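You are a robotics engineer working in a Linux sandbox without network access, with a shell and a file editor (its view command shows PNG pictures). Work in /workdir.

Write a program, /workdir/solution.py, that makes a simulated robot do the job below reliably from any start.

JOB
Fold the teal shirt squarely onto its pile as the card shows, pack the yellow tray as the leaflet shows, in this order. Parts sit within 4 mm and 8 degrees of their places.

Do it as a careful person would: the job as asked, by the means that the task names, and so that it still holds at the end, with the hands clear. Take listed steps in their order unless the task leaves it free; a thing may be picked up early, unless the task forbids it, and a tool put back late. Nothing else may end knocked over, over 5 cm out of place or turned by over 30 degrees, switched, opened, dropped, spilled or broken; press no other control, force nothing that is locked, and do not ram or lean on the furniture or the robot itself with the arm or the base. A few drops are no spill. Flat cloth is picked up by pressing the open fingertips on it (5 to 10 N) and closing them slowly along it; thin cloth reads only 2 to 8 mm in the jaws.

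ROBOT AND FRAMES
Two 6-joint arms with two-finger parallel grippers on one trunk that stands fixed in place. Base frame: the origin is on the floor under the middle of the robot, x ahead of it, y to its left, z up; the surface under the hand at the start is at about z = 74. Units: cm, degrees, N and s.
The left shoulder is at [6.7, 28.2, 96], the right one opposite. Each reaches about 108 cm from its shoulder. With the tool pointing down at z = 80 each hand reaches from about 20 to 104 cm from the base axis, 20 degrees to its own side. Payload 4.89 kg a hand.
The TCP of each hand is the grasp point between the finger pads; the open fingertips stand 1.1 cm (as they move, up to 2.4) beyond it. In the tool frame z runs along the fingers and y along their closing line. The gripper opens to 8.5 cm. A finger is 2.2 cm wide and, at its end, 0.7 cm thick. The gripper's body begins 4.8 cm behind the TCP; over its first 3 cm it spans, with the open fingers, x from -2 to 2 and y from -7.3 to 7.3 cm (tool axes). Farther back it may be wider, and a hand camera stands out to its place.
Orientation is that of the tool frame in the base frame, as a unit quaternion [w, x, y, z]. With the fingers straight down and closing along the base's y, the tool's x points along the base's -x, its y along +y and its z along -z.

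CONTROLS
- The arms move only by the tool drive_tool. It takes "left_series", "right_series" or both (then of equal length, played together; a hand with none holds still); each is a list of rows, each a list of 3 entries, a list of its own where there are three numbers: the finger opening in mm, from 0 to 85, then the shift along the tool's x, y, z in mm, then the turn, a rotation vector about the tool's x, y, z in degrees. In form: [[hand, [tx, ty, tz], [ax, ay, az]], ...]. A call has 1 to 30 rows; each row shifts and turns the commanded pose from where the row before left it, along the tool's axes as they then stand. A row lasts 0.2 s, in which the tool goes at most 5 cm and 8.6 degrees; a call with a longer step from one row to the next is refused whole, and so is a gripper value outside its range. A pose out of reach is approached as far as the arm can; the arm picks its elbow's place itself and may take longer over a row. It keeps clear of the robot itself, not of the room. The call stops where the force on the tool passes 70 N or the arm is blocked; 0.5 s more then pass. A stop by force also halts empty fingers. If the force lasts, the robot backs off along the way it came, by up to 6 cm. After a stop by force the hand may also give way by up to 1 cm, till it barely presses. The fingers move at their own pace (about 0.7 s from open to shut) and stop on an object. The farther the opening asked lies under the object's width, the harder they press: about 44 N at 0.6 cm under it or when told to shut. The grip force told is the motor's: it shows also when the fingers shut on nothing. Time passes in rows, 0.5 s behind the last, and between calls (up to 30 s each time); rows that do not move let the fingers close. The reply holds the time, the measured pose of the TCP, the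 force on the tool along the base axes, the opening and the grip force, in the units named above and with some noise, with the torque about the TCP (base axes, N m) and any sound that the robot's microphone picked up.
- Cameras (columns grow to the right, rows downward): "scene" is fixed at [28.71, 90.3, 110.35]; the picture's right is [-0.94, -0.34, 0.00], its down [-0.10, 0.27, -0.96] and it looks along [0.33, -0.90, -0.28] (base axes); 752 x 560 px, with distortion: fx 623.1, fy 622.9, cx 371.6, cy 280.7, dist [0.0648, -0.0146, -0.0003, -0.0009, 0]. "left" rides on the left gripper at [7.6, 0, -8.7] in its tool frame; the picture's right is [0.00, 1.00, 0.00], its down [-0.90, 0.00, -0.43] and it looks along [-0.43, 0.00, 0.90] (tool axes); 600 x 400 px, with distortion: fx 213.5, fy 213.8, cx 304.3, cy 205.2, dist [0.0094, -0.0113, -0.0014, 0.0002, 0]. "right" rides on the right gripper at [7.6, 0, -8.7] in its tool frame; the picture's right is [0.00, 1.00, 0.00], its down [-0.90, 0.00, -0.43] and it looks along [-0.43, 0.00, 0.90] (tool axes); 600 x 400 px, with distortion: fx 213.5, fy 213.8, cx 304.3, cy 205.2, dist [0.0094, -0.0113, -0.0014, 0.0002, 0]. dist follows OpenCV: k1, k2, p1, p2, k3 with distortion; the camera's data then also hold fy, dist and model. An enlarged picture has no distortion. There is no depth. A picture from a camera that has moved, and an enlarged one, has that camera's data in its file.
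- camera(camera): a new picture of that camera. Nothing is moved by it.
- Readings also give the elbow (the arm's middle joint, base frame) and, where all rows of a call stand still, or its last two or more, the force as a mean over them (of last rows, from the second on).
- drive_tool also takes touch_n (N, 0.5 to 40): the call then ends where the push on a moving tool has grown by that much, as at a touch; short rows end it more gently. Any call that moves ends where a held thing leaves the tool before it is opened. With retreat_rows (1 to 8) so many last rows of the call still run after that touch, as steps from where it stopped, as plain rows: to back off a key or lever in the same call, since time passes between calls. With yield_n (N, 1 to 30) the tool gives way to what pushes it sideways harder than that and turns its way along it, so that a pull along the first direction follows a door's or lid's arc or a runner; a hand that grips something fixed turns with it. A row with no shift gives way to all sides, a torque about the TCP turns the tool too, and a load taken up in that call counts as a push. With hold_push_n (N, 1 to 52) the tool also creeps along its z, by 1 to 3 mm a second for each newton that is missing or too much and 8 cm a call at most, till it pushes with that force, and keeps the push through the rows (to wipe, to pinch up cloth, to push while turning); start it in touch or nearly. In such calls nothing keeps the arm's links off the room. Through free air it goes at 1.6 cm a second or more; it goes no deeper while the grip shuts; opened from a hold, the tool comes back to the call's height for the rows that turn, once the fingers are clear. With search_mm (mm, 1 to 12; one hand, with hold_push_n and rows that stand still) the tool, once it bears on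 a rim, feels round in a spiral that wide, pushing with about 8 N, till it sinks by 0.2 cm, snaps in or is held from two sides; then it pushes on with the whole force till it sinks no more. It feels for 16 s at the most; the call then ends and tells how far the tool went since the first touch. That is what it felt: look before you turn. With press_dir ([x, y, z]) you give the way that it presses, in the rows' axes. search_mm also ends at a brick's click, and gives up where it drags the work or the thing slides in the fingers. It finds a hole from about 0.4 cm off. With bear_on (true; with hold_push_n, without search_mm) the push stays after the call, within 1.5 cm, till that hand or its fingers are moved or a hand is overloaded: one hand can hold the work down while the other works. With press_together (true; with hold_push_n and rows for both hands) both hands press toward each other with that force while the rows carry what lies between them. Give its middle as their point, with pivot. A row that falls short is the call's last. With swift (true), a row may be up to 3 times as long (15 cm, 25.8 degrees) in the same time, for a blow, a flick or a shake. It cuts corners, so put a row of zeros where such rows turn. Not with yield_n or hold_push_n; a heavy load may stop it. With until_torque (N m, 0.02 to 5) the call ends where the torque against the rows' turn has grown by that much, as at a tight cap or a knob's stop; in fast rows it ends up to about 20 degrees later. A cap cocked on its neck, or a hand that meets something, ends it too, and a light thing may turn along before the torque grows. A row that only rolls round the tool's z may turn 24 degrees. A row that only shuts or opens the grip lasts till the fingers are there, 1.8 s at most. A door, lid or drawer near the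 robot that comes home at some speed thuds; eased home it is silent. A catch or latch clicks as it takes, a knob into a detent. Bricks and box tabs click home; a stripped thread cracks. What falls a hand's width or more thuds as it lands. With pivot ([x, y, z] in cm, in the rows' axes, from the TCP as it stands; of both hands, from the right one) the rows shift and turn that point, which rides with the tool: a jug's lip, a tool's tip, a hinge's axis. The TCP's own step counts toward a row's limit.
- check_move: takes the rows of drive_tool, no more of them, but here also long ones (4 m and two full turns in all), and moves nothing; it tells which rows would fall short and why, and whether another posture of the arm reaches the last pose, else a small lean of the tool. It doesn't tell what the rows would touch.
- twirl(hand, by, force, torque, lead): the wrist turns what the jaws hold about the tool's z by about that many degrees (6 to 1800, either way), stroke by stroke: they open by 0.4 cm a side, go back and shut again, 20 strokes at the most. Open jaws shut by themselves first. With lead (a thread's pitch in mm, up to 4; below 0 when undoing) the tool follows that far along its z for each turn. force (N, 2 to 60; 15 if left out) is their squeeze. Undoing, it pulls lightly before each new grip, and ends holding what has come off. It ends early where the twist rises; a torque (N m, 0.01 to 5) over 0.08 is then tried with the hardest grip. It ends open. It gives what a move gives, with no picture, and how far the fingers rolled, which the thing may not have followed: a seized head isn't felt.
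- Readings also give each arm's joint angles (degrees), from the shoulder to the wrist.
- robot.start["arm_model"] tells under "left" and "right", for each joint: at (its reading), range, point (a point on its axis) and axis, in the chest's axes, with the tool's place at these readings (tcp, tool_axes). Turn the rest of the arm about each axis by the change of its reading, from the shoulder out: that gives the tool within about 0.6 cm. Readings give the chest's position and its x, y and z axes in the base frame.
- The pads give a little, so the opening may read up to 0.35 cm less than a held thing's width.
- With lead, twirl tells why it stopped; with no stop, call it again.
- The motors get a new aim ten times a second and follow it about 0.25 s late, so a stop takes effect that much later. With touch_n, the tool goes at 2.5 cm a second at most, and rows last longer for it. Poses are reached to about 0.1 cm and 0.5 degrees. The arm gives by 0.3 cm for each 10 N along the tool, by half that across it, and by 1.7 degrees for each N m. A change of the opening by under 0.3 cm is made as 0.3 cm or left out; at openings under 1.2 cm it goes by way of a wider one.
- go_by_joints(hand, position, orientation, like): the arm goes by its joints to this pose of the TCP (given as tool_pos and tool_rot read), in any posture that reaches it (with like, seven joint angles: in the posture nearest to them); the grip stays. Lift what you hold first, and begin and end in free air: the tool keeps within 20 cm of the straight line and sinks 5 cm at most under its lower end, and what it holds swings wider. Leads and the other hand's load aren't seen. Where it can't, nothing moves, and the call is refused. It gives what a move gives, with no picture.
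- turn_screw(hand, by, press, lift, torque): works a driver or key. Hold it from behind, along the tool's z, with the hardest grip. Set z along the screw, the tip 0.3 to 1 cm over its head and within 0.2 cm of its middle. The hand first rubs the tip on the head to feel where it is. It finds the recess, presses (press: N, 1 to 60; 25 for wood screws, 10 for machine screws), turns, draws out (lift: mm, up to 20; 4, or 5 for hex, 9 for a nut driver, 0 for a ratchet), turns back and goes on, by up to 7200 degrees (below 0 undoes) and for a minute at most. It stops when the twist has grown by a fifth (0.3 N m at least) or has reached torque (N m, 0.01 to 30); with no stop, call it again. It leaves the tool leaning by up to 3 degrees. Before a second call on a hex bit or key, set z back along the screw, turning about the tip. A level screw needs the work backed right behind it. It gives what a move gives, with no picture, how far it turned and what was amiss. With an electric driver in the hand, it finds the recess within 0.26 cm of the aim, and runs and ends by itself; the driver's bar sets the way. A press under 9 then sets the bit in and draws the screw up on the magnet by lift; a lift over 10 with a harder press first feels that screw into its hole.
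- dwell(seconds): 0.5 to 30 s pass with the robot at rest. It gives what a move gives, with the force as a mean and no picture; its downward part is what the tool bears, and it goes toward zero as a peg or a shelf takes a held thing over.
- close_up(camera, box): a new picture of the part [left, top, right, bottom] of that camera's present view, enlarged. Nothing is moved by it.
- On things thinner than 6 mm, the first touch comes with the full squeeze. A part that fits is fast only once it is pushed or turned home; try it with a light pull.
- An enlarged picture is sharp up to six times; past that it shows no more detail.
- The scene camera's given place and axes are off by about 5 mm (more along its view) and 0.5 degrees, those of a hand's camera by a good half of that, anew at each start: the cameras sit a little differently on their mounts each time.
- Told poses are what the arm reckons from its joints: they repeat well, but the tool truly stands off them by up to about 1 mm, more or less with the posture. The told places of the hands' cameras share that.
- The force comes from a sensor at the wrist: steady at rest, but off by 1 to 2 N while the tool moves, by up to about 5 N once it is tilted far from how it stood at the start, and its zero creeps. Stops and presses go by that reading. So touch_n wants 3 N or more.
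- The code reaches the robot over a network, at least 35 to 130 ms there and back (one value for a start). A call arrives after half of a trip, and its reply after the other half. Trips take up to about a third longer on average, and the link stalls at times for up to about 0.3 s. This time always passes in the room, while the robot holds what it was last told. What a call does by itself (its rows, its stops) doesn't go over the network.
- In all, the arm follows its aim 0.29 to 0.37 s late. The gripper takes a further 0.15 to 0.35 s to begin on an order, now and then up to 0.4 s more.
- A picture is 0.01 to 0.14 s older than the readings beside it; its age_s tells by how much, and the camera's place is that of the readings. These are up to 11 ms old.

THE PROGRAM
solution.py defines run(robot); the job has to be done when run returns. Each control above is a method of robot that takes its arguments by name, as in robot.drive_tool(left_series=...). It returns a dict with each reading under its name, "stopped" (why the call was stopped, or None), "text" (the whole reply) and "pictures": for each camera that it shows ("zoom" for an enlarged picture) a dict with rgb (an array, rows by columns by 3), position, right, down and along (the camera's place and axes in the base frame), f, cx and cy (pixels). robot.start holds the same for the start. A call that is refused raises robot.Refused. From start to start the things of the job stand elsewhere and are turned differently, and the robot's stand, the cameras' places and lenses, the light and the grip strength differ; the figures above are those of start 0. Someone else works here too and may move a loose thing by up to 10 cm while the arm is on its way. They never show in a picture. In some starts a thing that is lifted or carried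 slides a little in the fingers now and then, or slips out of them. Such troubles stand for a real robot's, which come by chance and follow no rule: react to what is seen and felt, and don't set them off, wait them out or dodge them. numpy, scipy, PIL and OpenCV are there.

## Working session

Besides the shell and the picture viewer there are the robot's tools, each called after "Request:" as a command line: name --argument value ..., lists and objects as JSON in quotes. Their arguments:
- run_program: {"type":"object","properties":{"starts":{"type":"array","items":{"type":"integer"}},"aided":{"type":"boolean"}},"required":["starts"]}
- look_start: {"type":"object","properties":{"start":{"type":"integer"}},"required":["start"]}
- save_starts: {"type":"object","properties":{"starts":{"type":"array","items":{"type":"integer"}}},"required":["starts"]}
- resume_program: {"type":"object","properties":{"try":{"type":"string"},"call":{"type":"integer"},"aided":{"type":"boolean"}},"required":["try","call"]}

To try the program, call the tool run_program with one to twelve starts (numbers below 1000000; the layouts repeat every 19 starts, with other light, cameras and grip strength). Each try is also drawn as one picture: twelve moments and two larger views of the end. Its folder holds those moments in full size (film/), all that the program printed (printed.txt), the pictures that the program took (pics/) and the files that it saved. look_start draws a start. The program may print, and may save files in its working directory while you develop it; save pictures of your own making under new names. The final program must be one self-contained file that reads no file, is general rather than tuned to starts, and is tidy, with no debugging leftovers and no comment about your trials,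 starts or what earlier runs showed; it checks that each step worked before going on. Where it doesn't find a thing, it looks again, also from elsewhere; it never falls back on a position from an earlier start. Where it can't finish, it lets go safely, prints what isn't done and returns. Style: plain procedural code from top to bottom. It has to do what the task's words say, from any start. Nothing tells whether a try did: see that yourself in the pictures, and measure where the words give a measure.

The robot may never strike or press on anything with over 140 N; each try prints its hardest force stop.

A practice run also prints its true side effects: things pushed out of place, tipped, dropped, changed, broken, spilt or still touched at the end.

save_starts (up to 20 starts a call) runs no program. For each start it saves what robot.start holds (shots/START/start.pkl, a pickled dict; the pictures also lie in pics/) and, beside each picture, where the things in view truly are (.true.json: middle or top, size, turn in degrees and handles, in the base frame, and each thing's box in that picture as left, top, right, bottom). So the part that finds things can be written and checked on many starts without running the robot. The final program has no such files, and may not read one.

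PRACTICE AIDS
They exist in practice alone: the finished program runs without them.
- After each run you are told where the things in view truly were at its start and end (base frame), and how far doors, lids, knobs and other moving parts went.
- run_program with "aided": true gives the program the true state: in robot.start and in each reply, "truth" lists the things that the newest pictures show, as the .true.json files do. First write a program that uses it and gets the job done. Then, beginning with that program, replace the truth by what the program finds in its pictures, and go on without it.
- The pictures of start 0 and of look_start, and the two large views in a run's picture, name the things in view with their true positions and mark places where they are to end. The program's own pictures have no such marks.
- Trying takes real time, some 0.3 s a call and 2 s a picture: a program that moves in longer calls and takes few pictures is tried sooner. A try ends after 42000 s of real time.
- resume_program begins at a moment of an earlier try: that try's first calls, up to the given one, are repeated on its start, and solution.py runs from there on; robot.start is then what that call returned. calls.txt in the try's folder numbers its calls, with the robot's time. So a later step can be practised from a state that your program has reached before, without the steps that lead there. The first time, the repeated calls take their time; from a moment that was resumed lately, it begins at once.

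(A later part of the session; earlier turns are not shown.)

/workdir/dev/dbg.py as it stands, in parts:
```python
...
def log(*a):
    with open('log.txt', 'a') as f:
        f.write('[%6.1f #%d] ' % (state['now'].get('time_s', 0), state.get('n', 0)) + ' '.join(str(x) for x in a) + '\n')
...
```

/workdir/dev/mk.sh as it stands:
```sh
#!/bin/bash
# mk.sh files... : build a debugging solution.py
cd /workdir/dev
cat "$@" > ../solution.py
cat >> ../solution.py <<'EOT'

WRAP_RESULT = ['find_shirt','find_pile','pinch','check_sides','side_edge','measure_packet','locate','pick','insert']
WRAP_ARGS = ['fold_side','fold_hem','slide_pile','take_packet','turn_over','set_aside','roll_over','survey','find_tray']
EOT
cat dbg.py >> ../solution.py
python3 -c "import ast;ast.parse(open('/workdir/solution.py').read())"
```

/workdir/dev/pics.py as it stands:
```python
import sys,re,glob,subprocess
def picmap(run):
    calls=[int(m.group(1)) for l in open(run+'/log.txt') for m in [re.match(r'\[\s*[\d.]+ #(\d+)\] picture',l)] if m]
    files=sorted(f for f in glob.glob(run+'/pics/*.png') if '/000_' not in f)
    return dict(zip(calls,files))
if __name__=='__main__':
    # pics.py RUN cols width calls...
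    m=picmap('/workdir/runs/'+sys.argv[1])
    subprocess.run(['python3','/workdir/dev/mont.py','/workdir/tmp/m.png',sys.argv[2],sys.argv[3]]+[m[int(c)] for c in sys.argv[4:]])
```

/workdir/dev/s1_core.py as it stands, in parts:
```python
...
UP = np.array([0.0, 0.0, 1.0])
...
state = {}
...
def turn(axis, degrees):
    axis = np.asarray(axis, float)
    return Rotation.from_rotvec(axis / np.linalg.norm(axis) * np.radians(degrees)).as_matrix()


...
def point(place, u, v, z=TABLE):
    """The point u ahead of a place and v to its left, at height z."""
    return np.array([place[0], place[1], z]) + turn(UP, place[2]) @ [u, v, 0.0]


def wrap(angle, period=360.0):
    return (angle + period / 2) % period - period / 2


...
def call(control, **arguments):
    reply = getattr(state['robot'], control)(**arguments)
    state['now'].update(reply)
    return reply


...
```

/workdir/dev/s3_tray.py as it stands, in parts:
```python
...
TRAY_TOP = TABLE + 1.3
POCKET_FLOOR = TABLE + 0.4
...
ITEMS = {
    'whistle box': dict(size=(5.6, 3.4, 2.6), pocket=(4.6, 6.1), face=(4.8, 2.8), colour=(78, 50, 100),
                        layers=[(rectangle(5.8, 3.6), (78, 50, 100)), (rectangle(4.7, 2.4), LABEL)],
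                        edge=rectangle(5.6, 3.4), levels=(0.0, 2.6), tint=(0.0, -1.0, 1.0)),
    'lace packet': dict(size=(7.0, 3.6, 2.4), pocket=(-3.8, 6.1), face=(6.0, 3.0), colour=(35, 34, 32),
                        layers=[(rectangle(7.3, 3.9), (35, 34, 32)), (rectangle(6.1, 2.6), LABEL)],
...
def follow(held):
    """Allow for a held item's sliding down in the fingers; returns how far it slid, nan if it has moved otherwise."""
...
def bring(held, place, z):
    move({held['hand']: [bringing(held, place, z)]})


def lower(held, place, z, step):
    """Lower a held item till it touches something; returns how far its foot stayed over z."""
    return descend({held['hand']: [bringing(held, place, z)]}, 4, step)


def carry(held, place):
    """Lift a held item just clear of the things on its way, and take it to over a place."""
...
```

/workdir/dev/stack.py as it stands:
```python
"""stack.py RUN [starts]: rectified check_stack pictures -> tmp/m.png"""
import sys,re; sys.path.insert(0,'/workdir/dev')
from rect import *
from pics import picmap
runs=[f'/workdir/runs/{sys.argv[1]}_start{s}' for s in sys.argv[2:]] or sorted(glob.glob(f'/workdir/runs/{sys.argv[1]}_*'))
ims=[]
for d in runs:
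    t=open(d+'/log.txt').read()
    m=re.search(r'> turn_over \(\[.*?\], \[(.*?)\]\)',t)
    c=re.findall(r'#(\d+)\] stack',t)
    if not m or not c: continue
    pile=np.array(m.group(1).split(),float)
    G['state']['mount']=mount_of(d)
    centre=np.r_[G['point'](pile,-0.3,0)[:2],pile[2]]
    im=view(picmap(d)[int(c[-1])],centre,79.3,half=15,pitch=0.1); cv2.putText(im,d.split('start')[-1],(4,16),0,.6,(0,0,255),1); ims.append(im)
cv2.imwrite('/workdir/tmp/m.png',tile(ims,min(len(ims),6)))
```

Request:
run_program --starts '[266,285,286,287,288,289,290,291,292,293,294,295]'

```text
start 266: the program ran to its end; ended at 676 s after 361 calls; force stops 0; side effects: none; picture: runs/038_start266/film.png
truly, at the start (base frame, cm): teal sports shirt middle [62.4, -15.0, 74.2], its own corners (two of the hem, then the upper outer ends) [[39.2, -31.7, 74.2], [39.3, 1.6, 74.2], [73.9, 10.2, 74.3], [73.9, -40.3, 74.3]], the middle of its top edge [82.7, -15.0, 74.2], 100% lying open; sports tray middle [47.6, 21.1, 74.6], turned -91.0 degrees; sock roll middle [68.7, 17.0, 75.7], turned 85.0 degrees; wristband middle [74.2, 30.7, 75.6], turned 71.0 degrees; pin tin middle [63.1, 26.2, 75.3], turned -34.0 degrees; swim cap box middle [63.9, 42.2, 75.3], turned 37.0 degrees; lace packet middle [82.4, -56.7, 75.2], turned 41.0 degrees; whistle box middle [74.0, -67.8, 75.3], turned -21.0 degrees; tray leaflet middle [95.1, 19.0, 87.3], turned -91.0 degrees; folded sports shirt middle [52.5, -58.6, 77.1], turned -78.0 degrees; folded sports shirt middle [52.4, -57.7, 75.0], turned -81.0 degrees
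truly, at the end (base frame, cm): teal sports shirt middle [50.0, -58.8, 79.2], its own corners (two of the hem, then the upper outer ends) [[58.8, -52.9, 78.3], [58.6, -63.5, 78.3], [54.1, -53.5, 79.6], [56.1, -62.6, 79.8]], the middle of its top edge [61.6, -56.0, 78.3], 28% lying open; sports tray middle [48.0, 21.0, 74.6], turned -91.0 degrees; sock roll middle [41.8, 24.2, 76.1], turned 88.0 degrees; wristband middle [41.7, 15.9, 76.0], turned 71.0 degrees; pin tin middle [48.2, 26.1, 75.7], turned 94.0 degrees; swim cap box middle [48.0, 17.5, 75.7], turned 89.0 degrees; lace packet middle [54.2, 24.6, 75.6], turned 88.0 degrees; whistle box middle [54.1, 16.2, 75.7], turned 88.0 degrees; folded sports shirt middle [52.2, -58.3, 77.1], turned -78.0 degrees; folded sports shirt middle [52.1, -57.7, 75.0], turned -79.0 degrees

start 285: the program ran to its end; ended at 481 s after 270 calls; force stops 0; side effects: none; picture: runs/038_start285/film.png
truly, at the start (base frame, cm): teal sports shirt middle [62.4, -15.0, 74.2], its own corners (two of the hem, then the upper outer ends) [[39.2, -31.7, 74.2], [39.3, 1.6, 74.2], [73.9, 10.2, 74.3], [73.9, -40.3, 74.3]], the middle of its top edge [82.7, -15.0, 74.2], 100% lying open; sports tray middle [47.6, 21.1, 74.6], turned -91.0 degrees; sock roll middle [68.7, 17.0, 75.7], turned 85.0 degrees; wristband middle [74.2, 30.7, 75.6], turned 71.0 degrees; pin tin middle [63.1, 26.2, 75.3], turned -34.0 degrees; swim cap box middle [63.9, 42.2, 75.3], turned 37.0 degrees; lace packet middle [82.4, -56.7, 75.2], turned 41.0 degrees; whistle box middle [74.0, -67.8, 75.3], turned -21.0 degrees; folding card middle [95.0, -30.0, 87.3], turned -89.0 degrees
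truly, at the end (base frame, cm): teal sports shirt middle [50.6, -58.4, 79.3], its own corners (two of the hem, then the upper outer ends) [[59.2, -53.3, 78.5], [58.9, -60.8, 78.3], [53.5, -52.6, 79.5], [56.6, -62.4, 79.7]], the middle of its top edge [61.9, -54.8, 78.3], 28% lying open; sports tray middle [47.6, 21.1, 74.6], turned -91.0 degrees; sock roll middle [41.3, 24.5, 76.1], turned 89.0 degrees; wristband middle [41.2, 16.0, 76.0], turned 71.0 degrees; pin tin middle [47.7, 26.3, 75.7], turned 89.0 degrees; swim cap box middle [47.5, 17.7, 75.7], turned 89.0 degrees; lace packet middle [53.8, 24.9, 75.6], turned 89.0 degrees; whistle box middle [53.5, 16.3, 75.7], turned 89.0 degrees; folded sports shirt middle [52.4, -58.3, 77.1], turned -77.0 degrees; folded sports shirt middle [52.2, -57.5, 75.0], turned -79.0 degrees

start 286: the program ran to its end; ended at 637 s after 344 calls; force stops 0; side effects: none; picture: runs/038_start286/film.png
truly, at the start (base frame, cm): teal sports shirt middle [77.4, -10.0, 74.2], its own corners (two of the hem, then the upper outer ends) [[54.2, -26.7, 74.2], [54.3, 6.6, 74.2], [88.9, 15.2, 74.3], [88.9, -35.3, 74.3]], the middle of its top edge [97.7, -10.0, 74.2], 100% lying open; sports tray middle [60.8, 18.5, 74.6], turned 177.0 degrees; sock roll middle [78.6, 25.8, 75.7], turned 139.0 degrees; wristband middle [93.9, 32.2, 75.6], turned 142.0 degrees; pin tin middle [93.0, 18.5, 75.3], turned 49.0 degrees; swim cap box middle [72.1, 36.7, 75.3], turned -55.0 degrees; lace packet middle [86.5, -55.6, 75.2], turned -51.0 degrees; whistle box middle [89.7, -39.7, 75.3], turned 68.0 degrees; tray leaflet middle [110.0, 23.7, 87.3], turned -90.0 degrees
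truly, at the end (base frame, cm): teal sports shirt middle [64.1, -50.7, 79.3], its own corners (two of the hem, then the upper outer ends) [[73.5, -48.8, 78.8], [71.7, -56.5, 79.0], [68.5, -48.3, 79.7], [66.6, -56.9, 79.1]], the middle of its top edge [76.1, -51.2, 78.3], 27% lying open; sports tray middle [60.8, 18.5, 74.6], turned 177.0 degrees; sock roll middle [64.1, 24.6, 76.1], turned 178.0 degrees; wristband middle [56.0, 25.0, 76.0], turned 146.0 degrees; pin tin middle [66.0, 18.2, 75.7], turned 178.0 degrees; swim cap box middle [57.4, 18.6, 75.7], turned -2.0 degrees; lace packet middle [64.3, 12.2, 75.6], turned -3.0 degrees; whistle box middle [55.9, 12.6, 75.7], turned -2.0 degrees; folded sports shirt middle [66.4, -51.1, 77.1], turned -95.0 degrees; folded sports shirt middle [66.1, -51.3, 75.0], turned -95.0 degrees

start 287: the program ran to its end; ended at 470 s after 248 calls; force stops 0; side effects: none; picture: runs/038_start287/film.png
truly, at the start (base frame, cm): teal sports shirt middle [77.4, 0.0, 74.2], its own corners (two of the hem, then the upper outer ends) [[54.2, -16.7, 74.2], [54.3, 16.6, 74.2], [88.9, 25.2, 74.3], [88.9, -25.3, 74.3]], the middle of its top edge [97.7, 0.0, 74.2], 100% lying open; sports tray middle [61.9, 47.6, 74.6], turned -10.0 degrees; sock roll middle [78.1, 49.6, 75.7], turned 24.0 degrees; wristband middle [91.3, 46.7, 75.6], turned 16.0 degrees; pin tin middle [74.9, 32.5, 75.3], turned -3.0 degrees; swim cap box middle [88.4, 34.5, 75.3], turned -14.0 degrees; lace packet middle [87.7, -32.0, 75.2], turned 57.0 degrees; whistle box middle [83.9, -41.2, 75.3], turned -115.0 degrees; folded sports shirt middle [65.5, -42.6, 77.1], turned -86.0 degrees; folded sports shirt middle [65.6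, -42.1, 75.0], turned -89.0 degrees
truly, at the end (base frame, cm): teal sports shirt middle [64.2, -42.7, 79.4], its own corners (two of the hem, then the upper outer ends) [[72.9, -37.7, 78.3], [72.4, -48.5, 78.6], [67.8, -37.4, 80.0], [68.7, -46.5, 80.0]], the middle of its top edge [75.4, -42.5, 78.3], 28% lying open; sports tray middle [61.9, 47.6, 74.6], turned -10.0 degrees; sock roll middle [57.6, 42.1, 76.1], turned -10.0 degrees; wristband middle [65.9, 40.5, 76.0], turned 16.0 degrees; pin tin middle [56.9, 48.5, 75.7], turned -10.0 degrees; swim cap box middle [65.2, 47.0, 75.7], turned -11.0 degrees; lace packet middle [59.3, 54.4, 75.6], turned -11.0 degrees; whistle box middle [67.7, 52.8, 75.7], turned 170.0 degrees; folded sports shirt middle [65.5, -42.6, 77.1], turned -86.0 degrees; folded sports shirt middle [65.6, -42.1, 75.0], turned -89.0 degrees

start 288: the program ran to its end; ended at 456 s after 252 calls; force stops 0; side effects: none; picture: runs/038_start288/film.png
truly, at the start (base frame, cm): teal sports shirt middle [67.4, 5.0, 74.2], its own corners (two of the hem, then the upper outer ends) [[44.2, -11.7, 74.2], [44.3, 21.6, 74.2], [78.9, 30.2, 74.3], [78.9, -20.3, 74.3]], the middle of its top edge [87.7, 5.0, 74.2], 100% lying open; sports tray middle [56.1, 39.1, 74.6], turned 25.0 degrees; sock roll middle [73.9, 37.7, 75.7], turned 88.0 degrees; wristband middle [75.2, 49.0, 75.6], turned 49.0 degrees; pin tin middle [73.3, 60.8, 75.3], turned -150.0 degrees; swim cap box middle [82.6, 36.4, 75.3], turned 150.0 degrees; lace packet middle [82.6, -42.5, 75.2], turned 26.0 degrees; whistle box middle [83.0, -29.9, 75.3], turned -91.0 degrees; folded sports shirt middle [60.9, -32.5, 77.1], turned -84.0 degrees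; folded sports shirt middle [60.9, -31.8, 75.0], turned -87.0 degrees
truly, at the end (base frame, cm): teal sports shirt middle [59.3, -32.7, 79.4], its own corners (two of the hem, then the upper outer ends) [[69.1, -27.1, 78.4], [67.4, -36.1, 78.3], [62.3, -29.1, 80.1], [63.2, -38.8, 79.4]], the middle of its top edge [71.3, -31.4, 78.3], 27% lying open; sports tray middle [56.1, 39.1, 74.6], turned 25.0 degrees; sock roll middle [56.0, 32.0, 76.1], turned 25.0 degrees; wristband middle [63.5, 35.6, 76.0], turned 52.0 degrees; pin tin middle [51.4, 36.9, 75.7], turned -155.0 degrees; swim cap box middle [59.2, 40.6, 75.7], turned -155.0 degrees; lace packet middle [50.2, 43.0, 75.6], turned 25.0 degrees; whistle box middle [57.8, 46.6, 75.7], turned -155.0 degrees; folded sports shirt middle [60.9, -32.5, 77.1], turned -84.0 degrees; folded sports shirt middle [60.9, -31.8, 75.0], turned -87.0 degrees

start 289: the program ran to its end; ended at 478 s after 259 calls; force stops 0; side effects: none; picture: runs/038_start289/film.png
truly, at the start (base frame, cm): teal sports shirt middle [77.4, -15.0, 74.2], its own corners (two of the hem, then the upper outer ends) [[54.2, -31.7, 74.2], [54.3, 1.6, 74.2], [88.9, 10.2, 74.3], [88.9, -40.3, 74.3]], the middle of its top edge [97.7, -15.0, 74.2], 100% lying open; sports tray middle [66.7, 33.1, 74.6], turned 151.0 degrees; sock roll middle [78.5, 14.3, 75.7], turned -150.0 degrees; wristband middle [85.3, 36.4, 75.6], turned 157.0 degrees; pin tin middle [61.5, 11.7, 75.3], turned -104.0 degrees; swim cap box middle [88.3, 23.1, 75.3], turned 15.0 degrees; lace packet middle [92.2, -67.6, 75.2], turned 42.0 degrees; whistle box middle [87.9, -46.1, 75.3], turned -138.0 degrees
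truly, at the end (base frame, cm): teal sports shirt middle [64.3, -54.7, 79.4], its own corners (two of the hem, then the upper outer ends) [[72.9, -50.2, 78.5], [70.7, -61.0, 78.4], [68.5, -50.5, 79.6], [69.8, -60.1, 79.8]], the middle of its top edge [76.4, -53.5, 78.3], 27% lying open; sports tray middle [66.7, 33.1, 74.6], turned 151.0 degrees; sock roll middle [72.5, 37.2, 76.1], turned 151.0 degrees; wristband middle [65.3, 41.3, 76.0], turned 158.0 degrees; pin tin middle [71.3, 30.7, 75.7], turned -29.0 degrees; swim cap box middle [63.8, 34.8, 75.7], turned -29.0 degrees; lace packet middle [67.1, 26.0, 75.6], turned -29.0 degrees; whistle box middle [59.7, 30.2, 75.7], turned 152.0 degrees; folded sports shirt middle [66.3, -54.4, 77.1], turned -86.0 degrees; folded sports shirt middle [66.2, -53.8, 75.0], turned -86.0 degrees

start 290: the program ran to its end; ended at 527 s after 281 calls; force stops 0; side effects: none; picture: runs/038_start290/film.png
truly, at the start (base frame, cm): teal sports shirt middle [82.4, -15.0, 74.2], its own corners (two of the hem, then the upper outer ends) [[59.2, -31.7, 74.2], [59.3, 1.6, 74.2], [93.9, 10.2, 74.3], [93.9, -40.3, 74.3]], the middle of its top edge [102.7, -15.0, 74.2], 100% lying open; sports tray middle [67.2, 20.6, 74.6], turned -98.0 degrees; sock roll middle [83.8, 41.2, 75.7], turned -29.0 degrees; wristband middle [95.2, 29.1, 75.6], turned -161.0 degrees; pin tin middle [89.1, 14.2, 75.3], turned 31.0 degrees; swim cap box middle [86.5, 24.7, 75.3], turned -16.0 degrees; lace packet middle [94.3, -49.1, 75.2], turned 137.0 degrees; whistle box middle [100.0, -40.6, 75.3], turned -150.0 degrees; folded sports shirt middle [71.6, -51.7, 77.1], turned -95.0 degrees; folded sports shirt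 middle [71.5, -51.8, 75.0], turned -97.0 degrees
truly, at the end (base frame, cm): teal sports shirt middle [69.7, -51.4, 79.3], its own corners (two of the hem, then the upper outer ends) [[78.4, -48.0, 78.5], [77.0, -56.2, 78.8], [74.1, -48.6, 79.8], [74.1, -57.1, 79.8]], the middle of its top edge [81.8, -51.7, 78.3], 28% lying open; sports tray middle [67.2, 20.6, 74.6], turned -98.0 degrees; sock roll middle [61.4, 24.5, 76.1], turned 82.0 degrees; wristband middle [60.2, 16.4, 76.0], turned -161.0 degrees; pin tin middle [67.9, 25.8, 75.7], turned 82.0 degrees; swim cap box middle [66.8, 17.2, 75.7], turned 82.0 degrees; lace packet middle [73.8, 23.5, 75.6], turned -98.0 degrees; whistle box middle [72.6, 15.2, 75.7], turned -98.0 degrees; folded sports shirt middle [70.9, -51.8, 77.1], turned -94.0 degrees; folded sports shirt middle [70.9, -51.7, 75.0], turned -94.0 degrees

start 291: the program ran to its end; ended at 479 s after 260 calls; force stops 0; side effects: none; picture: runs/038_start291/film.png
truly, at the start (base frame, cm): teal sports shirt middle [77.4, 5.0, 74.2], its own corners (two of the hem, then the upper outer ends) [[54.2, -11.7, 74.2], [54.3, 21.6, 74.2], [88.9, 30.2, 74.3], [88.9, -20.3, 74.3]], the middle of its top edge [97.7, 5.0, 74.2], 100% lying open; sports tray middle [65.2, 51.7, 74.6], turned 103.0 degrees; sock roll middle [87.5, 37.8, 75.7], turned -2.0 degrees; wristband middle [82.1, 53.6, 75.6], turned 107.0 degrees; pin tin middle [58.2, 24.8, 75.3], turned -48.0 degrees; swim cap box middle [92.1, 52.4, 75.3], turned -91.0 degrees; lace packet middle [92.9, -23.8, 75.2], turned -160.0 degrees; whistle box middle [87.4, -35.5, 75.3], turned 149.0 degrees; folded sports shirt middle [69.1, -32.1, 77.1],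 turned -94.0 degrees; folded sports shirt middle [68.9, -32.2, 75.0], turned -96.0 degrees
truly, at the end (base frame, cm): teal sports shirt middle [67.6, -32.2, 79.3], its own corners (two of the hem, then the upper outer ends) [[77.2, -28.6, 78.5], [73.7, -38.2, 78.4], [72.5, -29.2, 79.4], [72.3, -37.5, 80.0]], the middle of its top edge [79.5, -33.3, 78.3], 29% lying open; sports tray middle [65.2, 51.7, 74.6], turned 103.0 degrees; sock roll middle [72.0, 50.2, 76.1], turned -76.0 degrees; wristband middle [70.1, 58.2, 76.0], turned 107.0 degrees; pin tin middle [66.4, 46.7, 75.7], turned -76.0 degrees; swim cap box middle [64.4, 54.9, 75.7], turned 103.0 degrees; lace packet middle [60.2, 46.6, 75.6], turned 104.0 degrees; whistle box middle [58.2, 54.8, 75.7], turned 103.0 degrees; folded sports shirt middle [69.1, -32.1, 77.1], turned -94.0 degrees; folded sports shirt middle [68.9, -32.2, 75.0], turned -96.0 degrees

start 292: the program ran to its end; ended at 487 s after 264 calls; force stops 0; side effects: none; picture: runs/038_start292/film.png
truly, at the start (base frame, cm): teal sports shirt middle [67.4, -10.0, 74.2], its own corners (two of the hem, then the upper outer ends) [[44.2, -26.7, 74.2], [44.3, 6.6, 74.2], [78.9, 15.2, 74.3], [78.9, -35.3, 74.3]], the middle of its top edge [87.7, -10.0, 74.2], 100% lying open; sports tray middle [52.3, 28.9, 74.6], turned -99.0 degrees; sock roll middle [71.3, 17.6, 75.7], turned 0.0 degrees; wristband middle [60.5, 44.2, 75.6], turned 51.0 degrees; pin tin middle [81.8, 23.7, 75.3], turned -10.0 degrees; swim cap box middle [77.0, 36.5, 75.3], turned 3.0 degrees; lace packet middle [77.6, -40.5, 75.2], turned 148.0 degrees; whistle box middle [77.5, -59.8, 75.3], turned 43.0 degrees
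truly, at the end (base frame, cm): teal sports shirt middle [54.7, -50.4, 79.4], its own corners (two of the hem, then the upper outer ends) [[65.2, -47.0, 78.5], [62.0, -54.9, 78.6], [58.9, -48.1, 79.9], [58.3, -56.9, 80.3]], the middle of its top edge [66.5, -51.1, 78.3], 26% lying open; sports tray middle [52.3, 28.9, 74.6], turned -99.0 degrees; sock roll middle [46.6, 33.0, 76.1], turned 81.0 degrees; wristband middle [45.3, 24.8, 76.0], turned 51.0 degrees; pin tin middle [53.1, 34.1, 75.7], turned 81.0 degrees; swim cap box middle [51.7, 25.5, 75.7], turned 81.0 degrees; lace packet middle [59.1, 31.8, 75.6], turned -100.0 degrees; whistle box middle [57.7, 23.4, 75.7], turned 81.0 degrees; folded sports shirt middle [56.3, -50.5, 77.1], turned -95.0 degrees; folded sports shirt middle [56.1, -50.6, 75.0], turned -98.0 degrees

start 293: the program ran to its end; ended at 503 s after 270 calls; force stops 0; side effects: none; picture: runs/038_start293/film.png
truly, at the start (base frame, cm): teal sports shirt middle [77.4, 0.0, 74.2], its own corners (two of the hem, then the upper outer ends) [[54.2, -16.7, 74.2], [54.3, 16.6, 74.2], [88.9, 25.2, 74.3], [88.9, -25.3, 74.3]], the middle of its top edge [97.7, 0.0, 74.2], 100% lying open; sports tray middle [65.2, 41.7, 74.6], turned -148.0 degrees; sock roll middle [93.6, 42.9, 75.7], turned 3.0 degrees; wristband middle [93.9, 33.1, 75.6], turned -157.0 degrees; pin tin middle [83.1, 49.4, 75.3], turned -133.0 degrees; swim cap box middle [86.1, 33.0, 75.3], turned -102.0 degrees; lace packet middle [90.6, -42.0, 75.2], turned -115.0 degrees; whistle box middle [92.4, -30.1, 75.3], turned -153.0 degrees; folded sports shirt middle [67.7, -39.6, 77.1], turned -87.0 degrees
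truly, at the end (base frame, cm): teal sports shirt middle [66.5, -40.0, 79.3], its own corners (two of the hem, then the upper outer ends) [[75.6, -36.2, 78.6], [74.5, -44.9, 78.3], [70.5, -35.5, 79.7], [71.0, -45.2, 79.8]], the middle of its top edge [78.8, -40.2, 78.3], 28% lying open; sports tray middle [65.3, 41.7, 74.6], turned -148.0 degrees; sock roll middle [64.5, 48.6, 76.1], turned 32.0 degrees; wristband middle [57.5, 44.3, 76.0], turned -157.0 degrees; pin tin middle [69.7, 44.5, 75.7], turned -149.0 degrees; swim cap box middle [62.4, 39.9, 75.7], turned -148.0 degrees; lace packet middle [71.8, 38.6, 75.6], turned -147.0 degrees; whistle box middle [64.6, 34.2, 75.7], turned -147.0 degrees; folded sports shirt middle [67.7, -39.6, 77.1], turned -87.0 degrees; folded sports shirt middle [67.7, -39.1, 75.0], turned -90.0 degrees

start 294: the program ran to its end; ended at 497 s after 252 calls; force stops 0; side effects: none; picture: runs/038_start294/film.png
truly, at the start (base frame, cm): teal sports shirt middle [75.2, -4.1, 74.2], its own corners (two of the hem, then the upper outer ends) [[52.7, -21.5, 74.2], [51.5, 11.7, 74.2], [85.7, 21.5, 74.4], [87.5, -28.9, 74.3]], the middle of its top edge [95.5, -3.4, 74.2], 100% lying open; sports tray middle [67.2, 22.6, 74.6], turned -84.0 degrees; sock roll middle [93.7, 26.3, 75.7], turned -49.0 degrees; wristband middle [70.3, 49.6, 75.6], turned -157.0 degrees; pin tin middle [79.0, 39.3, 75.3], turned 170.0 degrees; swim cap box middle [83.4, 48.7, 75.3], turned 52.0 degrees; lace packet middle [86.2, -49.4, 75.2], turned -80.0 degrees; whistle box middle [98.9, -45.1, 75.3], turned 170.0 degrees
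truly, at the end (base frame, cm): teal sports shirt middle [64.2, -44.3, 79.2], its own corners (two of the hem, then the upper outer ends) [[73.1, -39.2, 78.8], [73.6, -48.4, 78.4], [66.1, -40.3, 79.4], [69.5, -49.2, 79.2]], the middle of its top edge [76.0, -41.8, 78.3], 28% lying open; sports tray middle [67.2, 22.6, 74.6], turned -84.0 degrees; sock roll middle [60.6, 25.2, 76.1], turned -83.0 degrees; wristband middle [61.6, 16.8, 76.0], turned -157.0 degrees; pin tin middle [66.7, 27.7, 75.7], turned 97.0 degrees; swim cap box middle [67.7, 19.3, 75.7], turned -84.0 degrees; lace packet middle [72.8, 27.1, 75.6], turned -84.0 degrees; whistle box middle [73.8, 18.7, 75.7], turned 97.0 degrees; folded sports shirt middle [66.7, -44.3, 77.1], turned -80.0 degrees; folded sports shirt middle [66.6, -43.6, 75.0], turned -84.0 degrees

start 295: the program ran to its end; ended at 556 s after 285 calls; force stops 0; side effects: none; picture: runs/038_start295/film.png
truly, at the start (base frame, cm): teal sports shirt middle [82.4, -5.0, 74.2], its own corners (two of the hem, then the upper outer ends) [[59.2, -21.7, 74.2], [59.3, 11.6, 74.2], [93.9, 20.2, 74.3], [93.9, -30.3, 74.3]], the middle of its top edge [102.7, -5.0, 74.2], 100% lying open; sports tray middle [68.6, 31.2, 74.6], turned -100.0 degrees; sock roll middle [83.7, 22.3, 75.7], turned -83.0 degrees; wristband middle [95.9, 41.2, 75.6], turned -166.0 degrees; pin tin middle [85.5, 45.3, 75.3], turned -91.0 degrees; swim cap box middle [95.9, 30.7, 75.3], turned -67.0 degrees; lace packet middle [98.0, -40.7, 75.2], turned 120.0 degrees; whistle box middle [99.9, -55.8, 75.3], turned -79.0 degrees
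truly, at the end (base frame, cm): teal sports shirt middle [73.2, -42.9, 79.3], its own corners (two of the hem, then the upper outer ends) [[82.3, -41.8, 78.4], [78.6, -52.3, 78.7], [79.5, -40.0, 79.6], [75.0, -47.4, 78.7]], the middle of its top edge [84.6, -47.1, 78.3], 29% lying open; sports tray middle [68.6, 31.2, 74.6], turned -100.0 degrees; sock roll middle [63.0, 35.4, 76.1], turned 80.0 degrees; wristband middle [61.5, 27.2, 76.0], turned -165.0 degrees; pin tin middle [69.6, 36.3, 75.7], turned -101.0 degrees; swim cap box middle [68.0, 27.9, 75.7], turned 80.0 degrees; lace packet middle [75.3, 33.9, 75.6], turned -100.0 degrees; whistle box middle [73.8, 25.6, 75.7], turned 80.0 degrees; folded sports shirt middle [74.8, -43.6, 77.1], turned -109.0 degrees; folded sports shirt middle [75.0, -43.2, 75.0], turned -108.0 degrees
```

```bash
cd /workdir; python3 dev/lg.py 038 | cut -c1-150 | grep -v '] stack' | head -120; for d in runs/038_*; do echo $d $(cat $d/printed.txt) $(tail -1 $d/log.txt | cut -c15-200); done; python3 dev/stack.py 038
```

```text
== 038_start266
#138] back [-1.    0.    0.37] 0.80
#150] NOTE stopped in row 6 (right hand): the held thing left the tool; the commanded pose is now the []
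#150] trouble the right hand did not arrive (stopped in row 6 (right hand): the held thing left the tool; the commanded pose is now the measured one)
#172] NOTE stopped in row 16 (left hand): the held thing left the tool; the commanded pose is now the []
#172] trouble the whistle box slipped out of the fingers
#186] short 0.91
#190] short 0.86
#194] short 0.90
#196] follow whistle box -0.10 0.98
#198] short 0.88
#202] short 0.87
#206] follow whistle box 0.15 0.96
#222] short 0.94
#226] short 0.94
#230] short 0.94
#234] short 0.91
#236] follow whistle box -0.10 0.95
#254] follow lace packet 0.45 0.99
#266] NOTE stopped in row 5 (left hand): the held thing left the tool; the commanded pose is now the  []
#266] trouble the left hand did not arrive (stopped in row 5 (left hand): the held thing left the tool; the commanded pose is now the measured one)
#295] follow swim cap box 0.55 0.96
#322] sits pin tin [ 0. -0.] 4.63 0.86
#349] follow sock roll 0.20 0.90
#360] sits pin tin [ 0. -0.] 4.62 0.86
== 038_start285
#128] back [-0.5   0.5   3.17] 0.79
== 038_start286
#132] back [-1.    0.   -1.54] 0.79
#229] short 0.88
#231] follow pin tin -0.15 0.91
#233] follow pin tin -0.15 0.83
#250] short 0.96
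#254] short 0.96
#258] short 0.92
#262] short 0.92
#266] short 0.91
#284] follow pin tin 0.20 0.96
#287] short 0.90
#291] short 0.93
#295] short 0.92
== 038_start287
#121] hover [-0.9  -3.    5.82] 0.28
#121] trouble the whistle box has been moved
== 038_start288
#145] follow lace packet 0.35 0.98
#158] follow lace packet 0.45 0.98
#161] short 0.17
#211] NOTE stopped in row 7 (left hand): the held thing left the tool; the commanded pose is now the  []
#211] trouble the left hand did not arrive (stopped in row 7 (left hand): the held thing left the tool; the commanded pose is now the measured one)
== 038_start289
#114] NOTE stopped in row 3 (right hand): the held thing left the tool; the commanded pose is now the []
#117] back [-1.    0.   -0.18] 0.80
== 038_start290
#126] NOTE stopped in row 3 (right hand): the held thing left the tool; the commanded pose is now the []
#129] back [-0.5   0.    5.07] 0.78
#204] NOTE stopped in row 7 (left hand): the held thing left the tool; the commanded pose is now the  []
#204] trouble the left hand did not arrive (stopped in row 7 (left hand): the held thing left the tool; the commanded pose is now the measured one)
== 038_start291
== 038_start292
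#46] follow lace packet 0.45 0.98
== 038_start293
#167] hover [ 3.    2.1  -4.79] 0.42
#167] trouble the lace packet has been moved
#223] sits pin tin [0. 0.] -2.75 0.84
#235] short 0.96
#239] short 0.96
#258] follow sock roll 0.35 0.81
== 038_start294
== 038_start295
#124] back [-0.5   0.5  -1.09] 0.81
#182] follow lace packet 0.30 0.98
#195] hover [ 1.2  -1.8  -3.22] 0.67
#195] trouble the swim cap box has been moved
runs/038_start266 mount {'left': array([-0.06, -0.04, -1.63, -0.41, -0.01, -0.06]), 'right': array([-0.06, 0.31, 0.43, 0.23, 0.06, -0.02])}
runs/038_start285 mount {'left': array([ 0.04, -0.12, -0.3 , -0.37, 0.21, 0.28]), 'right': array([ 0.04, 0.3 , 0.48, 0.62, 0.19, -0.54])}
runs/038_start286 mount {'left': array([ 0.22, 0.23, -0.51, -0.19, 0.09, 0.03]), 'right': array([ 0. , 0.45, 0.02, 0.18, -0.09, -0.15])}
runs/038_start287 mount {'left': array([ 0.15, 0.09, -0.09, 0.1 , 0.15, -0.25]), 'right': array([-0.01, 0.03, 0.26, 0.01, 0.25, 0.13])}
runs/038_start288 mount {'left': array([ 0.24, 0.06, 0.8 , -0.1 , 0.21, -0.62]), 'right': array([-0.57, 0.24, -0.66, 0.26, 0.25, -0.05])}
runs/038_start289 mount {'left': array([ 0.11, -0.26, -0.92, 0.03, 0.32, 0.24]), 'right': array([-0.25, 0.24, 0.1 , 0.16, 0.17, 0.31])}
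runs/038_start290 mount {'left': array([ 0.15, 0.16, 0.09, 0.1 , -0.24, -0.04]), 'right': array([-0.07, 0.22, -0.06, 0.06, -0.04, -0.06])}
runs/038_start291 mount {'left': array([-0.21, -0.15, -0.38, -0.22, 0.24, -0.19]), 'right': array([-0.27, 0.24, 0.23, -0.16, 0.24, 0.46])}
runs/038_start292 mount {'left': array([ 0.07, -0.28, -0.15, -0.03, -0.01, -0.23]), 'right': array([ 0.17, 0.36, 0.44, 0.09, 0.07, -0.25])}
runs/038_start293 mount {'left': array([ 0.18, -0.1 , 0.37, 0.09, -0.13, -0.16]), 'right': array([-0.27, 0.06, 0.02, 0.16, 0.74, -0.01])}
runs/038_start294 mount {'left': array([ 0.14, 0.07, -0.02, -0.44, -0.14, 0.01]), 'right': array([-0.19, 0. , 0.44, -0.07, 0.11, -0.14])}
runs/038_start295 mount {'left': array([ 0.06, -0.03, 0.16, 0.17, 0.16, 0.1 ]), 'right': array([-0.02, -0.02, 0.04, -0.18, 0.32, -0.03])}
```

View /workdir/tmp/m.png

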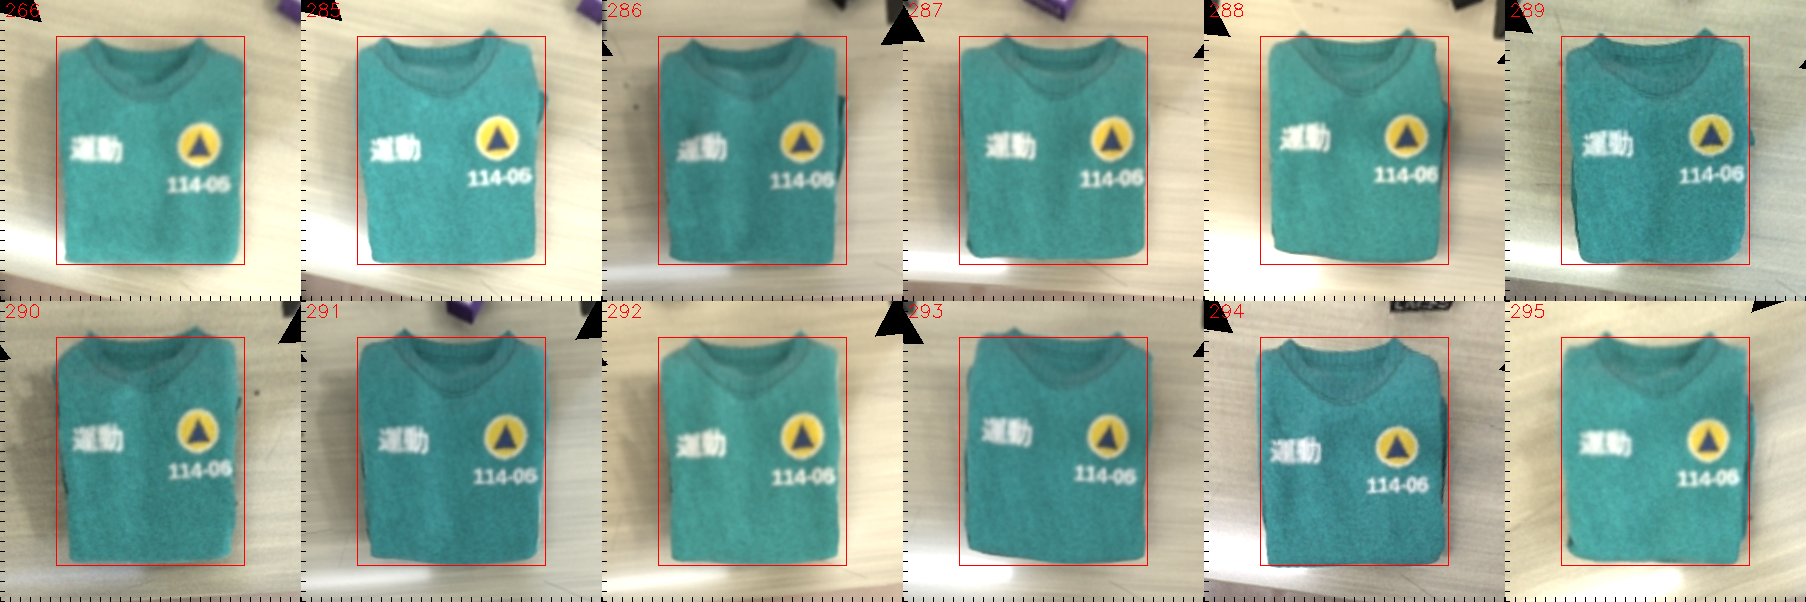

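```bash
cd /workdir; grep -v picture runs/038_start266/log.txt | awk -F'#' '{split($2,a,"]"); if (a[1]>=138 && a[1]<=245) print}' | grep -v 'as much as was asked' | cut -c1-170; echo ======; grep -v picture runs/038_start286/log.txt | awk -F'#' '{split($2,a,"]"); if (a[1]>=215 && a[1]<=310) print}' | grep -v 'as much as was asked' | cut -c1-170; echo =====; grep -v picture runs/038_start293/log.txt | awk -F'#' '{split($2,a,"]"); if (a[1]>=222 && a[1]<=250) print}' | grep -v 'as much as was asked' | cut -c1-170
```

```text
[ 338.5 #138] back [-1.    0.    0.37] 0.80
[ 347.5 #144] inspect whistle box [ 74.15 -67.87 -20.  ] 0.83 [ 74.12 -67.83 -21.1 ] 1.00
[ 347.5 #144] < locate ([ 74.12 -67.83 -21.1 ], flat) open 85.1 85.1 cpu 0.1
[ 349.4 #146] hover [0.  0.  1.1] 0.77
[ 353.8 #148] grip 33.40 4.30
[ 356.1 #150] NOTE stopped in row 6 (right hand): the held thing left the tool; the commanded pose is now the []
[ 356.1 #150] trouble the right hand did not arrive (stopped in row 6 (right hand): the held thing left the tool; the commanded pose is now the measured one)
[ 362.7 #155] inspect whistle box [ 73.9  -63.41 -30.  ] 0.81 [ 73.87 -63.47 -29.23] 1.00
[ 362.7 #155] < locate ([ 73.87 -63.47 -29.23], flat) open 85.1 85.1 cpu 0.6
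[ 370.1 #158] grip 33.80 5.00
[ 375.5 #161] follow whistle box 0.00 0.99
[ 381.8 #164] < set_aside None open 85.1 49.0 cpu 0.2
[ 387.7 #167] inspect whistle box [ 74.25   3.13 -30.  ] 0.78 [ 74.19   3.02 -29.02] 1.00
[ 387.7 #167] < locate ([ 74.19   3.02 -29.02], flat) open 85.1 84.7 cpu 0.3
[ 394.2 #170] grip 33.40 4.70
[ 398.1 #172] NOTE stopped in row 16 (left hand): the held thing left the tool; the commanded pose is now the []
[ 398.1 #172] trouble the whistle box slipped out of the fingers
[ 405.1 #177] inspect whistle box [59.18 12.74 70.  ] 0.72 [59.28 12.89 66.94] 1.00
[ 405.1 #177] < locate ([59.28 12.89 66.94], flat) open 85.1 84.7 cpu 0.7
[ 412.4 #180] grip 33.40 5.40
[ 414.3 #183] follow whistle box 0.00 1.00
[ 418.9 #186] short 0.91
[ 419.9 #188] follow whistle box -0.05 0.98
[ 422.6 #190] short 0.86
[ 423.7 #192] follow whistle box 0.00 1.00
[ 426.7 #194] short 0.90
[ 427.7 #196] follow whistle box -0.10 0.98
[ 430.6 #198] short 0.88
[ 431.6 #200] follow whistle box -0.05 0.97
[ 434.7 #202] short 0.87
[ 435.7 #204] follow whistle box 0.00 1.00
[ 435.7 #204] < insert False open 34.6 84.7 cpu 0.2
[ 437.8 #206] follow whistle box 0.15 0.96
[ 444.4 #209] < set_aside None open 49.0 84.7 cpu 0.2
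[ 448.9 #213] inspect whistle box [60.25  4.83 70.  ] 0.75 [60.3  5.  66.7] 1.00
[ 448.9 #213] < locate ([60.3  5.  66.7], flat) open 85.1 85.1 cpu 0.3
[ 456.1 #216] grip 33.40 5.10
[ 458.4 #219] follow whistle box 0.00 1.00
[ 462.9 #222] short 0.94
[ 463.9 #224] follow whistle box -0.05 0.99
[ 466.9 #226] short 0.94
[ 467.9 #228] follow whistle box -0.05 0.98
[ 470.8 #230] short 0.94
[ 471.8 #232] follow whistle box -0.05 0.99
[ 474.7 #234] short 0.91
[ 475.8 #236] follow whistle box -0.10 0.95
[ 479.6 #238] short 0.07
[ 481.8 #239] < insert True open 40.3 84.7 cpu 0.2
[ 485.5 #241] proud whistle box -0.06
[ 489.7 #244] sits whistle box [-0. -0.] 0.00 0.63
======
[ 457.2 #217] sits swim cap box [-0. -0.] 0.00 0.70
[ 459.7 #219] inspect pin tin [92.99 18.61  0.  ] 0.87 [93.12 18.34  0.02] 0.94
[ 459.7 #219] lettering 0.2426281 False
[ 459.7 #219] < locate ([93.12 18.34 48.59], flat) open 85.3 85.3 cpu 0.0
[ 462.3 #221] hover [ -0.3   -0.   -48.59] 0.86
[ 467.1 #223] grip 38.00 17.10
[ 471.7 #226] follow pin tin 0.00 0.98
[ 476.5 #229] short 0.88
[ 477.6 #231] follow pin tin -0.15 0.91
[ 477.6 #231] < insert False open 38.0 85.3 cpu 0.1
[ 482.1 #233] follow pin tin -0.15 0.83
[ 488.3 #236] < set_aside None open 54.0 85.3 cpu 0.2
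[ 492.2 #240] inspect pin tin [77.3  12.14  0.  ] 0.87 [77.19 12.11  0.  ] 1.00
[ 492.2 #240] lettering 0.22696228 False
[ 492.2 #240] < locate ([77.19 12.11 49.19], flat) open 85.3 85.3 cpu 0.0
[ 494.4 #242] hover [  0.    -0.   -49.19] 0.86
[ 499.2 #244] grip 38.00 21.00
[ 503.8 #247] follow pin tin 0.00 0.98
[ 508.4 #250] short 0.96
[ 509.4 #252] follow pin tin 0.00 0.99
[ 512.3 #254] short 0.96
[ 513.3 #256] follow pin tin 0.00 1.00
[ 516.1 #258] short 0.92
[ 517.1 #260] follow pin tin 0.00 0.99
[ 520.0 #262] short 0.92
[ 521.1 #264] follow pin tin 0.05 0.98
[ 524.0 #266] short 0.91
[ 525.0 #268] follow pin tin 0.00 0.99
[ 525.0 #268] < insert False open 38.0 85.3 cpu 0.2
[ 529.6 #270] follow pin tin 0.00 0.98
[ 536.1 #273] < set_aside None open 53.5 85.3 cpu 0.2
[ 540.1 #277] inspect pin tin [77.3  12.14  0.  ] 0.86 [77.35 11.99  0.  ] 1.00
[ 540.1 #277] lettering 0.22786461 False
[ 540.1 #277] < locate ([  77.35   11.99 -132.03], flat) open 85.3 85.3 cpu 0.0
[ 542.3 #279] hover [  0.    -0.   132.03] 0.87
[ 547.1 #281] grip 38.00 20.80
[ 551.6 #284] follow pin tin 0.20 0.96
[ 556.3 #287] short 0.90
[ 557.4 #289] follow pin tin 0.00 0.99
[ 560.1 #291] short 0.93
[ 561.2 #293] follow pin tin 0.00 1.00
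[ 564.1 #295] short 0.92
[ 565.1 #297] follow pin tin 0.00 0.98
[ 569.0 #299] short 0.02
[ 571.0 #300] < insert True open 44.7 85.3 cpu 0.1
[ 574.8 #302] proud pin tin -0.06
[ 579.1 #305] sits pin tin [ 0. -0.] 0.97 0.83
[ 581.7 #307] inspect wristband [93.7  32.24  0.  ] 0.87 [93.91 32.16  0.02] 0.94
[ 581.7 #307] < locate ([ 93.91  32.16 177.31], flat) open 85.3 85.3 cpu 0.0
[ 583.3 #309] hover [  -0.3    -0.   -177.31] 0.89
=====
[ 441.8 #223] sits pin tin [0. 0.] -2.75 0.84
[ 444.0 #225] inspect wristband [93.76 33.28  0.  ] 0.92 [94.02 33.21 -0.01] 0.94
[ 444.0 #225] < locate ([ 94.02  33.21 212.5 ], flat) open 85.1 85.1 cpu 0.0
[ 445.9 #227] hover [  -0.3   -0.3 -212.5] 0.88
[ 450.0 #229] grip 43.50 8.00
[ 453.4 #232] follow wristband 0.00 0.94
[ 457.7 #235] short 0.96
[ 458.6 #237] follow wristband -0.05 0.97
[ 461.1 #239] short 0.96
[ 462.0 #241] follow wristband 0.00 0.99
[ 465.6 #243] short 0.12
[ 467.8 #244] < insert True open 50.9 85.1 cpu 0.1
[ 471.4 #246] proud wristband -0.03
[ 474.1 #249] sits wristband [0.3 0. ] 0.00 0.80
```

```bash
cd /workdir; cat dev/pics.py; cat dev/mont.py; sed -n '176,200p' runs/038_start266/calls.txt | cut -c1-200
```

```text
import sys,re,glob,subprocess
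def picmap(run):
    calls=[int(m.group(1)) for l in open(run+'/log.txt') for m in [re.match(r'\[\s*[\d.]+ #(\d+)\] picture',l)] if m]
    files=sorted(f for f in glob.glob(run+'/pics/*.png') if '/000_' not in f)
    return dict(zip(calls,files))
if __name__=='__main__':
    # pics.py RUN cols width calls...
    m=picmap('/workdir/runs/'+sys.argv[1])
    subprocess.run(['python3','/workdir/dev/mont.py','/workdir/tmp/m.png',sys.argv[2],sys.argv[3]]+[m[int(c)] for c in sys.argv[4:]])
import sys,cv2,glob,numpy as np,os
# mont.py out cols width files...
out,cols,w=sys.argv[1],int(sys.argv[2]),int(sys.argv[3])
ims=[]
for f in sys.argv[4:]:
    im=cv2.imread(f); im=cv2.resize(im,(w,int(im.shape[0]*w/im.shape[1])),interpolation=cv2.INTER_AREA)
    t=f.split('/'); t=(t[-2].split('_')[-1] if len(t)>1 else '')+' '+t[-1][:-4]
    cv2.putText(im,t,(4,16),0,.5,(0,0,255),1,cv2.LINE_AA); ims.append(im)
h=max(i.shape[0] for i in ims)
ims=[np.pad(i,((0,h-i.shape[0]),(0,0),(0,0))) for i in ims]
while len(ims)%cols: ims.append(ims[0]*0)
cv2.imwrite(out,np.vstack([np.hstack(ims[k:k+cols]) for k in range(0,len(ims),cols)]))
176 405.1 s drive_tool
177 405.3 s camera
178 408.2 s drive_tool
179 410.6 s drive_tool
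180 412.4 s drive_tool
181 412.5 s camera
182 414.3 s drive_tool
183 414.4 s camera
184 415.4 s drive_tool
185 417.2 s drive_tool
186 418.9 s drive_tool
187 419.9 s drive_tool
188 420.0 s camera
189 421.0 s drive_tool
190 422.6 s drive_tool
191 423.7 s drive_tool
192 423.8 s camera
193 425.1 s drive_tool
194 426.7 s drive_tool
195 427.7 s drive_tool
196 427.8 s camera
197 428.9 s drive_tool
198 430.6 s drive_tool
199 431.6 s drive_tool
200 431.7 s camera
```

```bash
cd /workdir/dev; cat > t_rim.py <<'EOF'

_insert = insert
def wrench():
    return np.array(state['now']['left_force']), np.array(state['now']['left_wrist_torque'])
def insert(held):
    name, tray = held['name'], state['things']['tray']
    if name in state.setdefault('tested', set()):
        return _insert(held)
    state['tested'].add(name)
    heading = held['heading'] + wrap(tray[2] - held['heading'] + held['yaw'], 180.0) - held['yaw']
    pocket = np.r_[point(tray, *ITEMS[name]['pocket'])[:2], heading]
    carry(held, pocket)
    follow(held)
    bring(held, pocket, TRAY_TOP + 2.7)
    for off in [(0.3, 0), (0, 0.3), (-0.3, 0), (0, -0.3), (0.25, 0.25), (-0.25, 0.25)]:
        aim = np.r_[point(tray, *np.add(ITEMS[name]['pocket'], off))[:2], heading]
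        lower(held, aim, TRAY_TOP + 0.4, 0.5)
        f0, t0 = wrench()
        short = lower(held, aim, POCKET_FLOOR - 0.05, 0.2)
        f1, t1 = wrench()
        call('dwell', seconds=0.5)
        f2, t2 = wrench()
        R = turn(UP, tray[2])
        log('RIM', name, off, 'short %.2f' % short, 'dF', (f1 - f0) @ R, 'dT', 100 * (t1 - t0) @ R, 'rest', (f2 - f0) @ R, 100 * (t2 - t0) @ R)
        bring(held, aim, TRAY_TOP + 0.7)
        if not abs(follow(held)) < 0.3:
            return False
    return _insert(held)
def fold_shirt(): pass
def make_room_step(name): return True
EOF
./mk.sh s1_core.py s2_shirt.py s3_tray.py s4_run.py t_rim.py
```

```text
(no output)
```

Request:
run_program --starts '[291]'

```text
start 291: the program ran to its end; ended at 467 s after 332 calls; force stops 0; side effects: none; picture: runs/039_start291/film.png
truly, at the start (base frame, cm): teal sports shirt middle [77.4, 5.0, 74.2], its own corners (two of the hem, then the upper outer ends) [[54.2, -11.7, 74.2], [54.3, 21.6, 74.2], [88.9, 30.2, 74.3], [88.9, -20.3, 74.3]], the middle of its top edge [97.7, 5.0, 74.2], 100% lying open; sports tray middle [65.2, 51.7, 74.6], turned 103.0 degrees; sock roll middle [87.5, 37.8, 75.7], turned -2.0 degrees; wristband middle [82.1, 53.6, 75.6], turned 107.0 degrees; pin tin middle [58.2, 24.8, 75.3], turned -48.0 degrees; swim cap box middle [92.1, 52.4, 75.3], turned -91.0 degrees; lace packet middle [92.9, -23.8, 75.2], turned -160.0 degrees; whistle box middle [87.4, -35.5, 75.3], turned 149.0 degrees; folded sports shirt middle [69.1, -32.1, 77.1], turned -94.0 degrees; folded sports shirt middle [68.9, -32.2, 75.0], turned -96.0 degrees
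truly, at the end (base frame, cm): teal sports shirt middle [77.4, 5.0, 74.2], its own corners (two of the hem, then the upper outer ends) [[54.2, -11.7, 74.2], [54.3, 21.6, 74.2], [88.9, 30.2, 74.3], [88.9, -20.3, 74.3]], the middle of its top edge [97.7, 5.0, 74.2], 100% lying open; sports tray middle [65.0, 51.8, 74.6], turned 104.0 degrees; sock roll middle [71.9, 50.2, 76.1], turned -76.0 degrees; wristband middle [69.9, 58.3, 76.0], turned 106.0 degrees; pin tin middle [66.2, 46.7, 75.7], turned -77.0 degrees; swim cap box middle [64.2, 55.1, 75.7], turned 104.0 degrees; lace packet middle [59.9, 46.6, 75.6], turned 103.0 degrees; whistle box middle [58.0, 54.8, 75.7], turned 103.0 degrees; folded sports shirt middle [69.1, -32.1, 77.1], turned -94.0 degrees; folded sports shirt middle [68.9, -32.2, 75.0], turned -96.0 degrees
```

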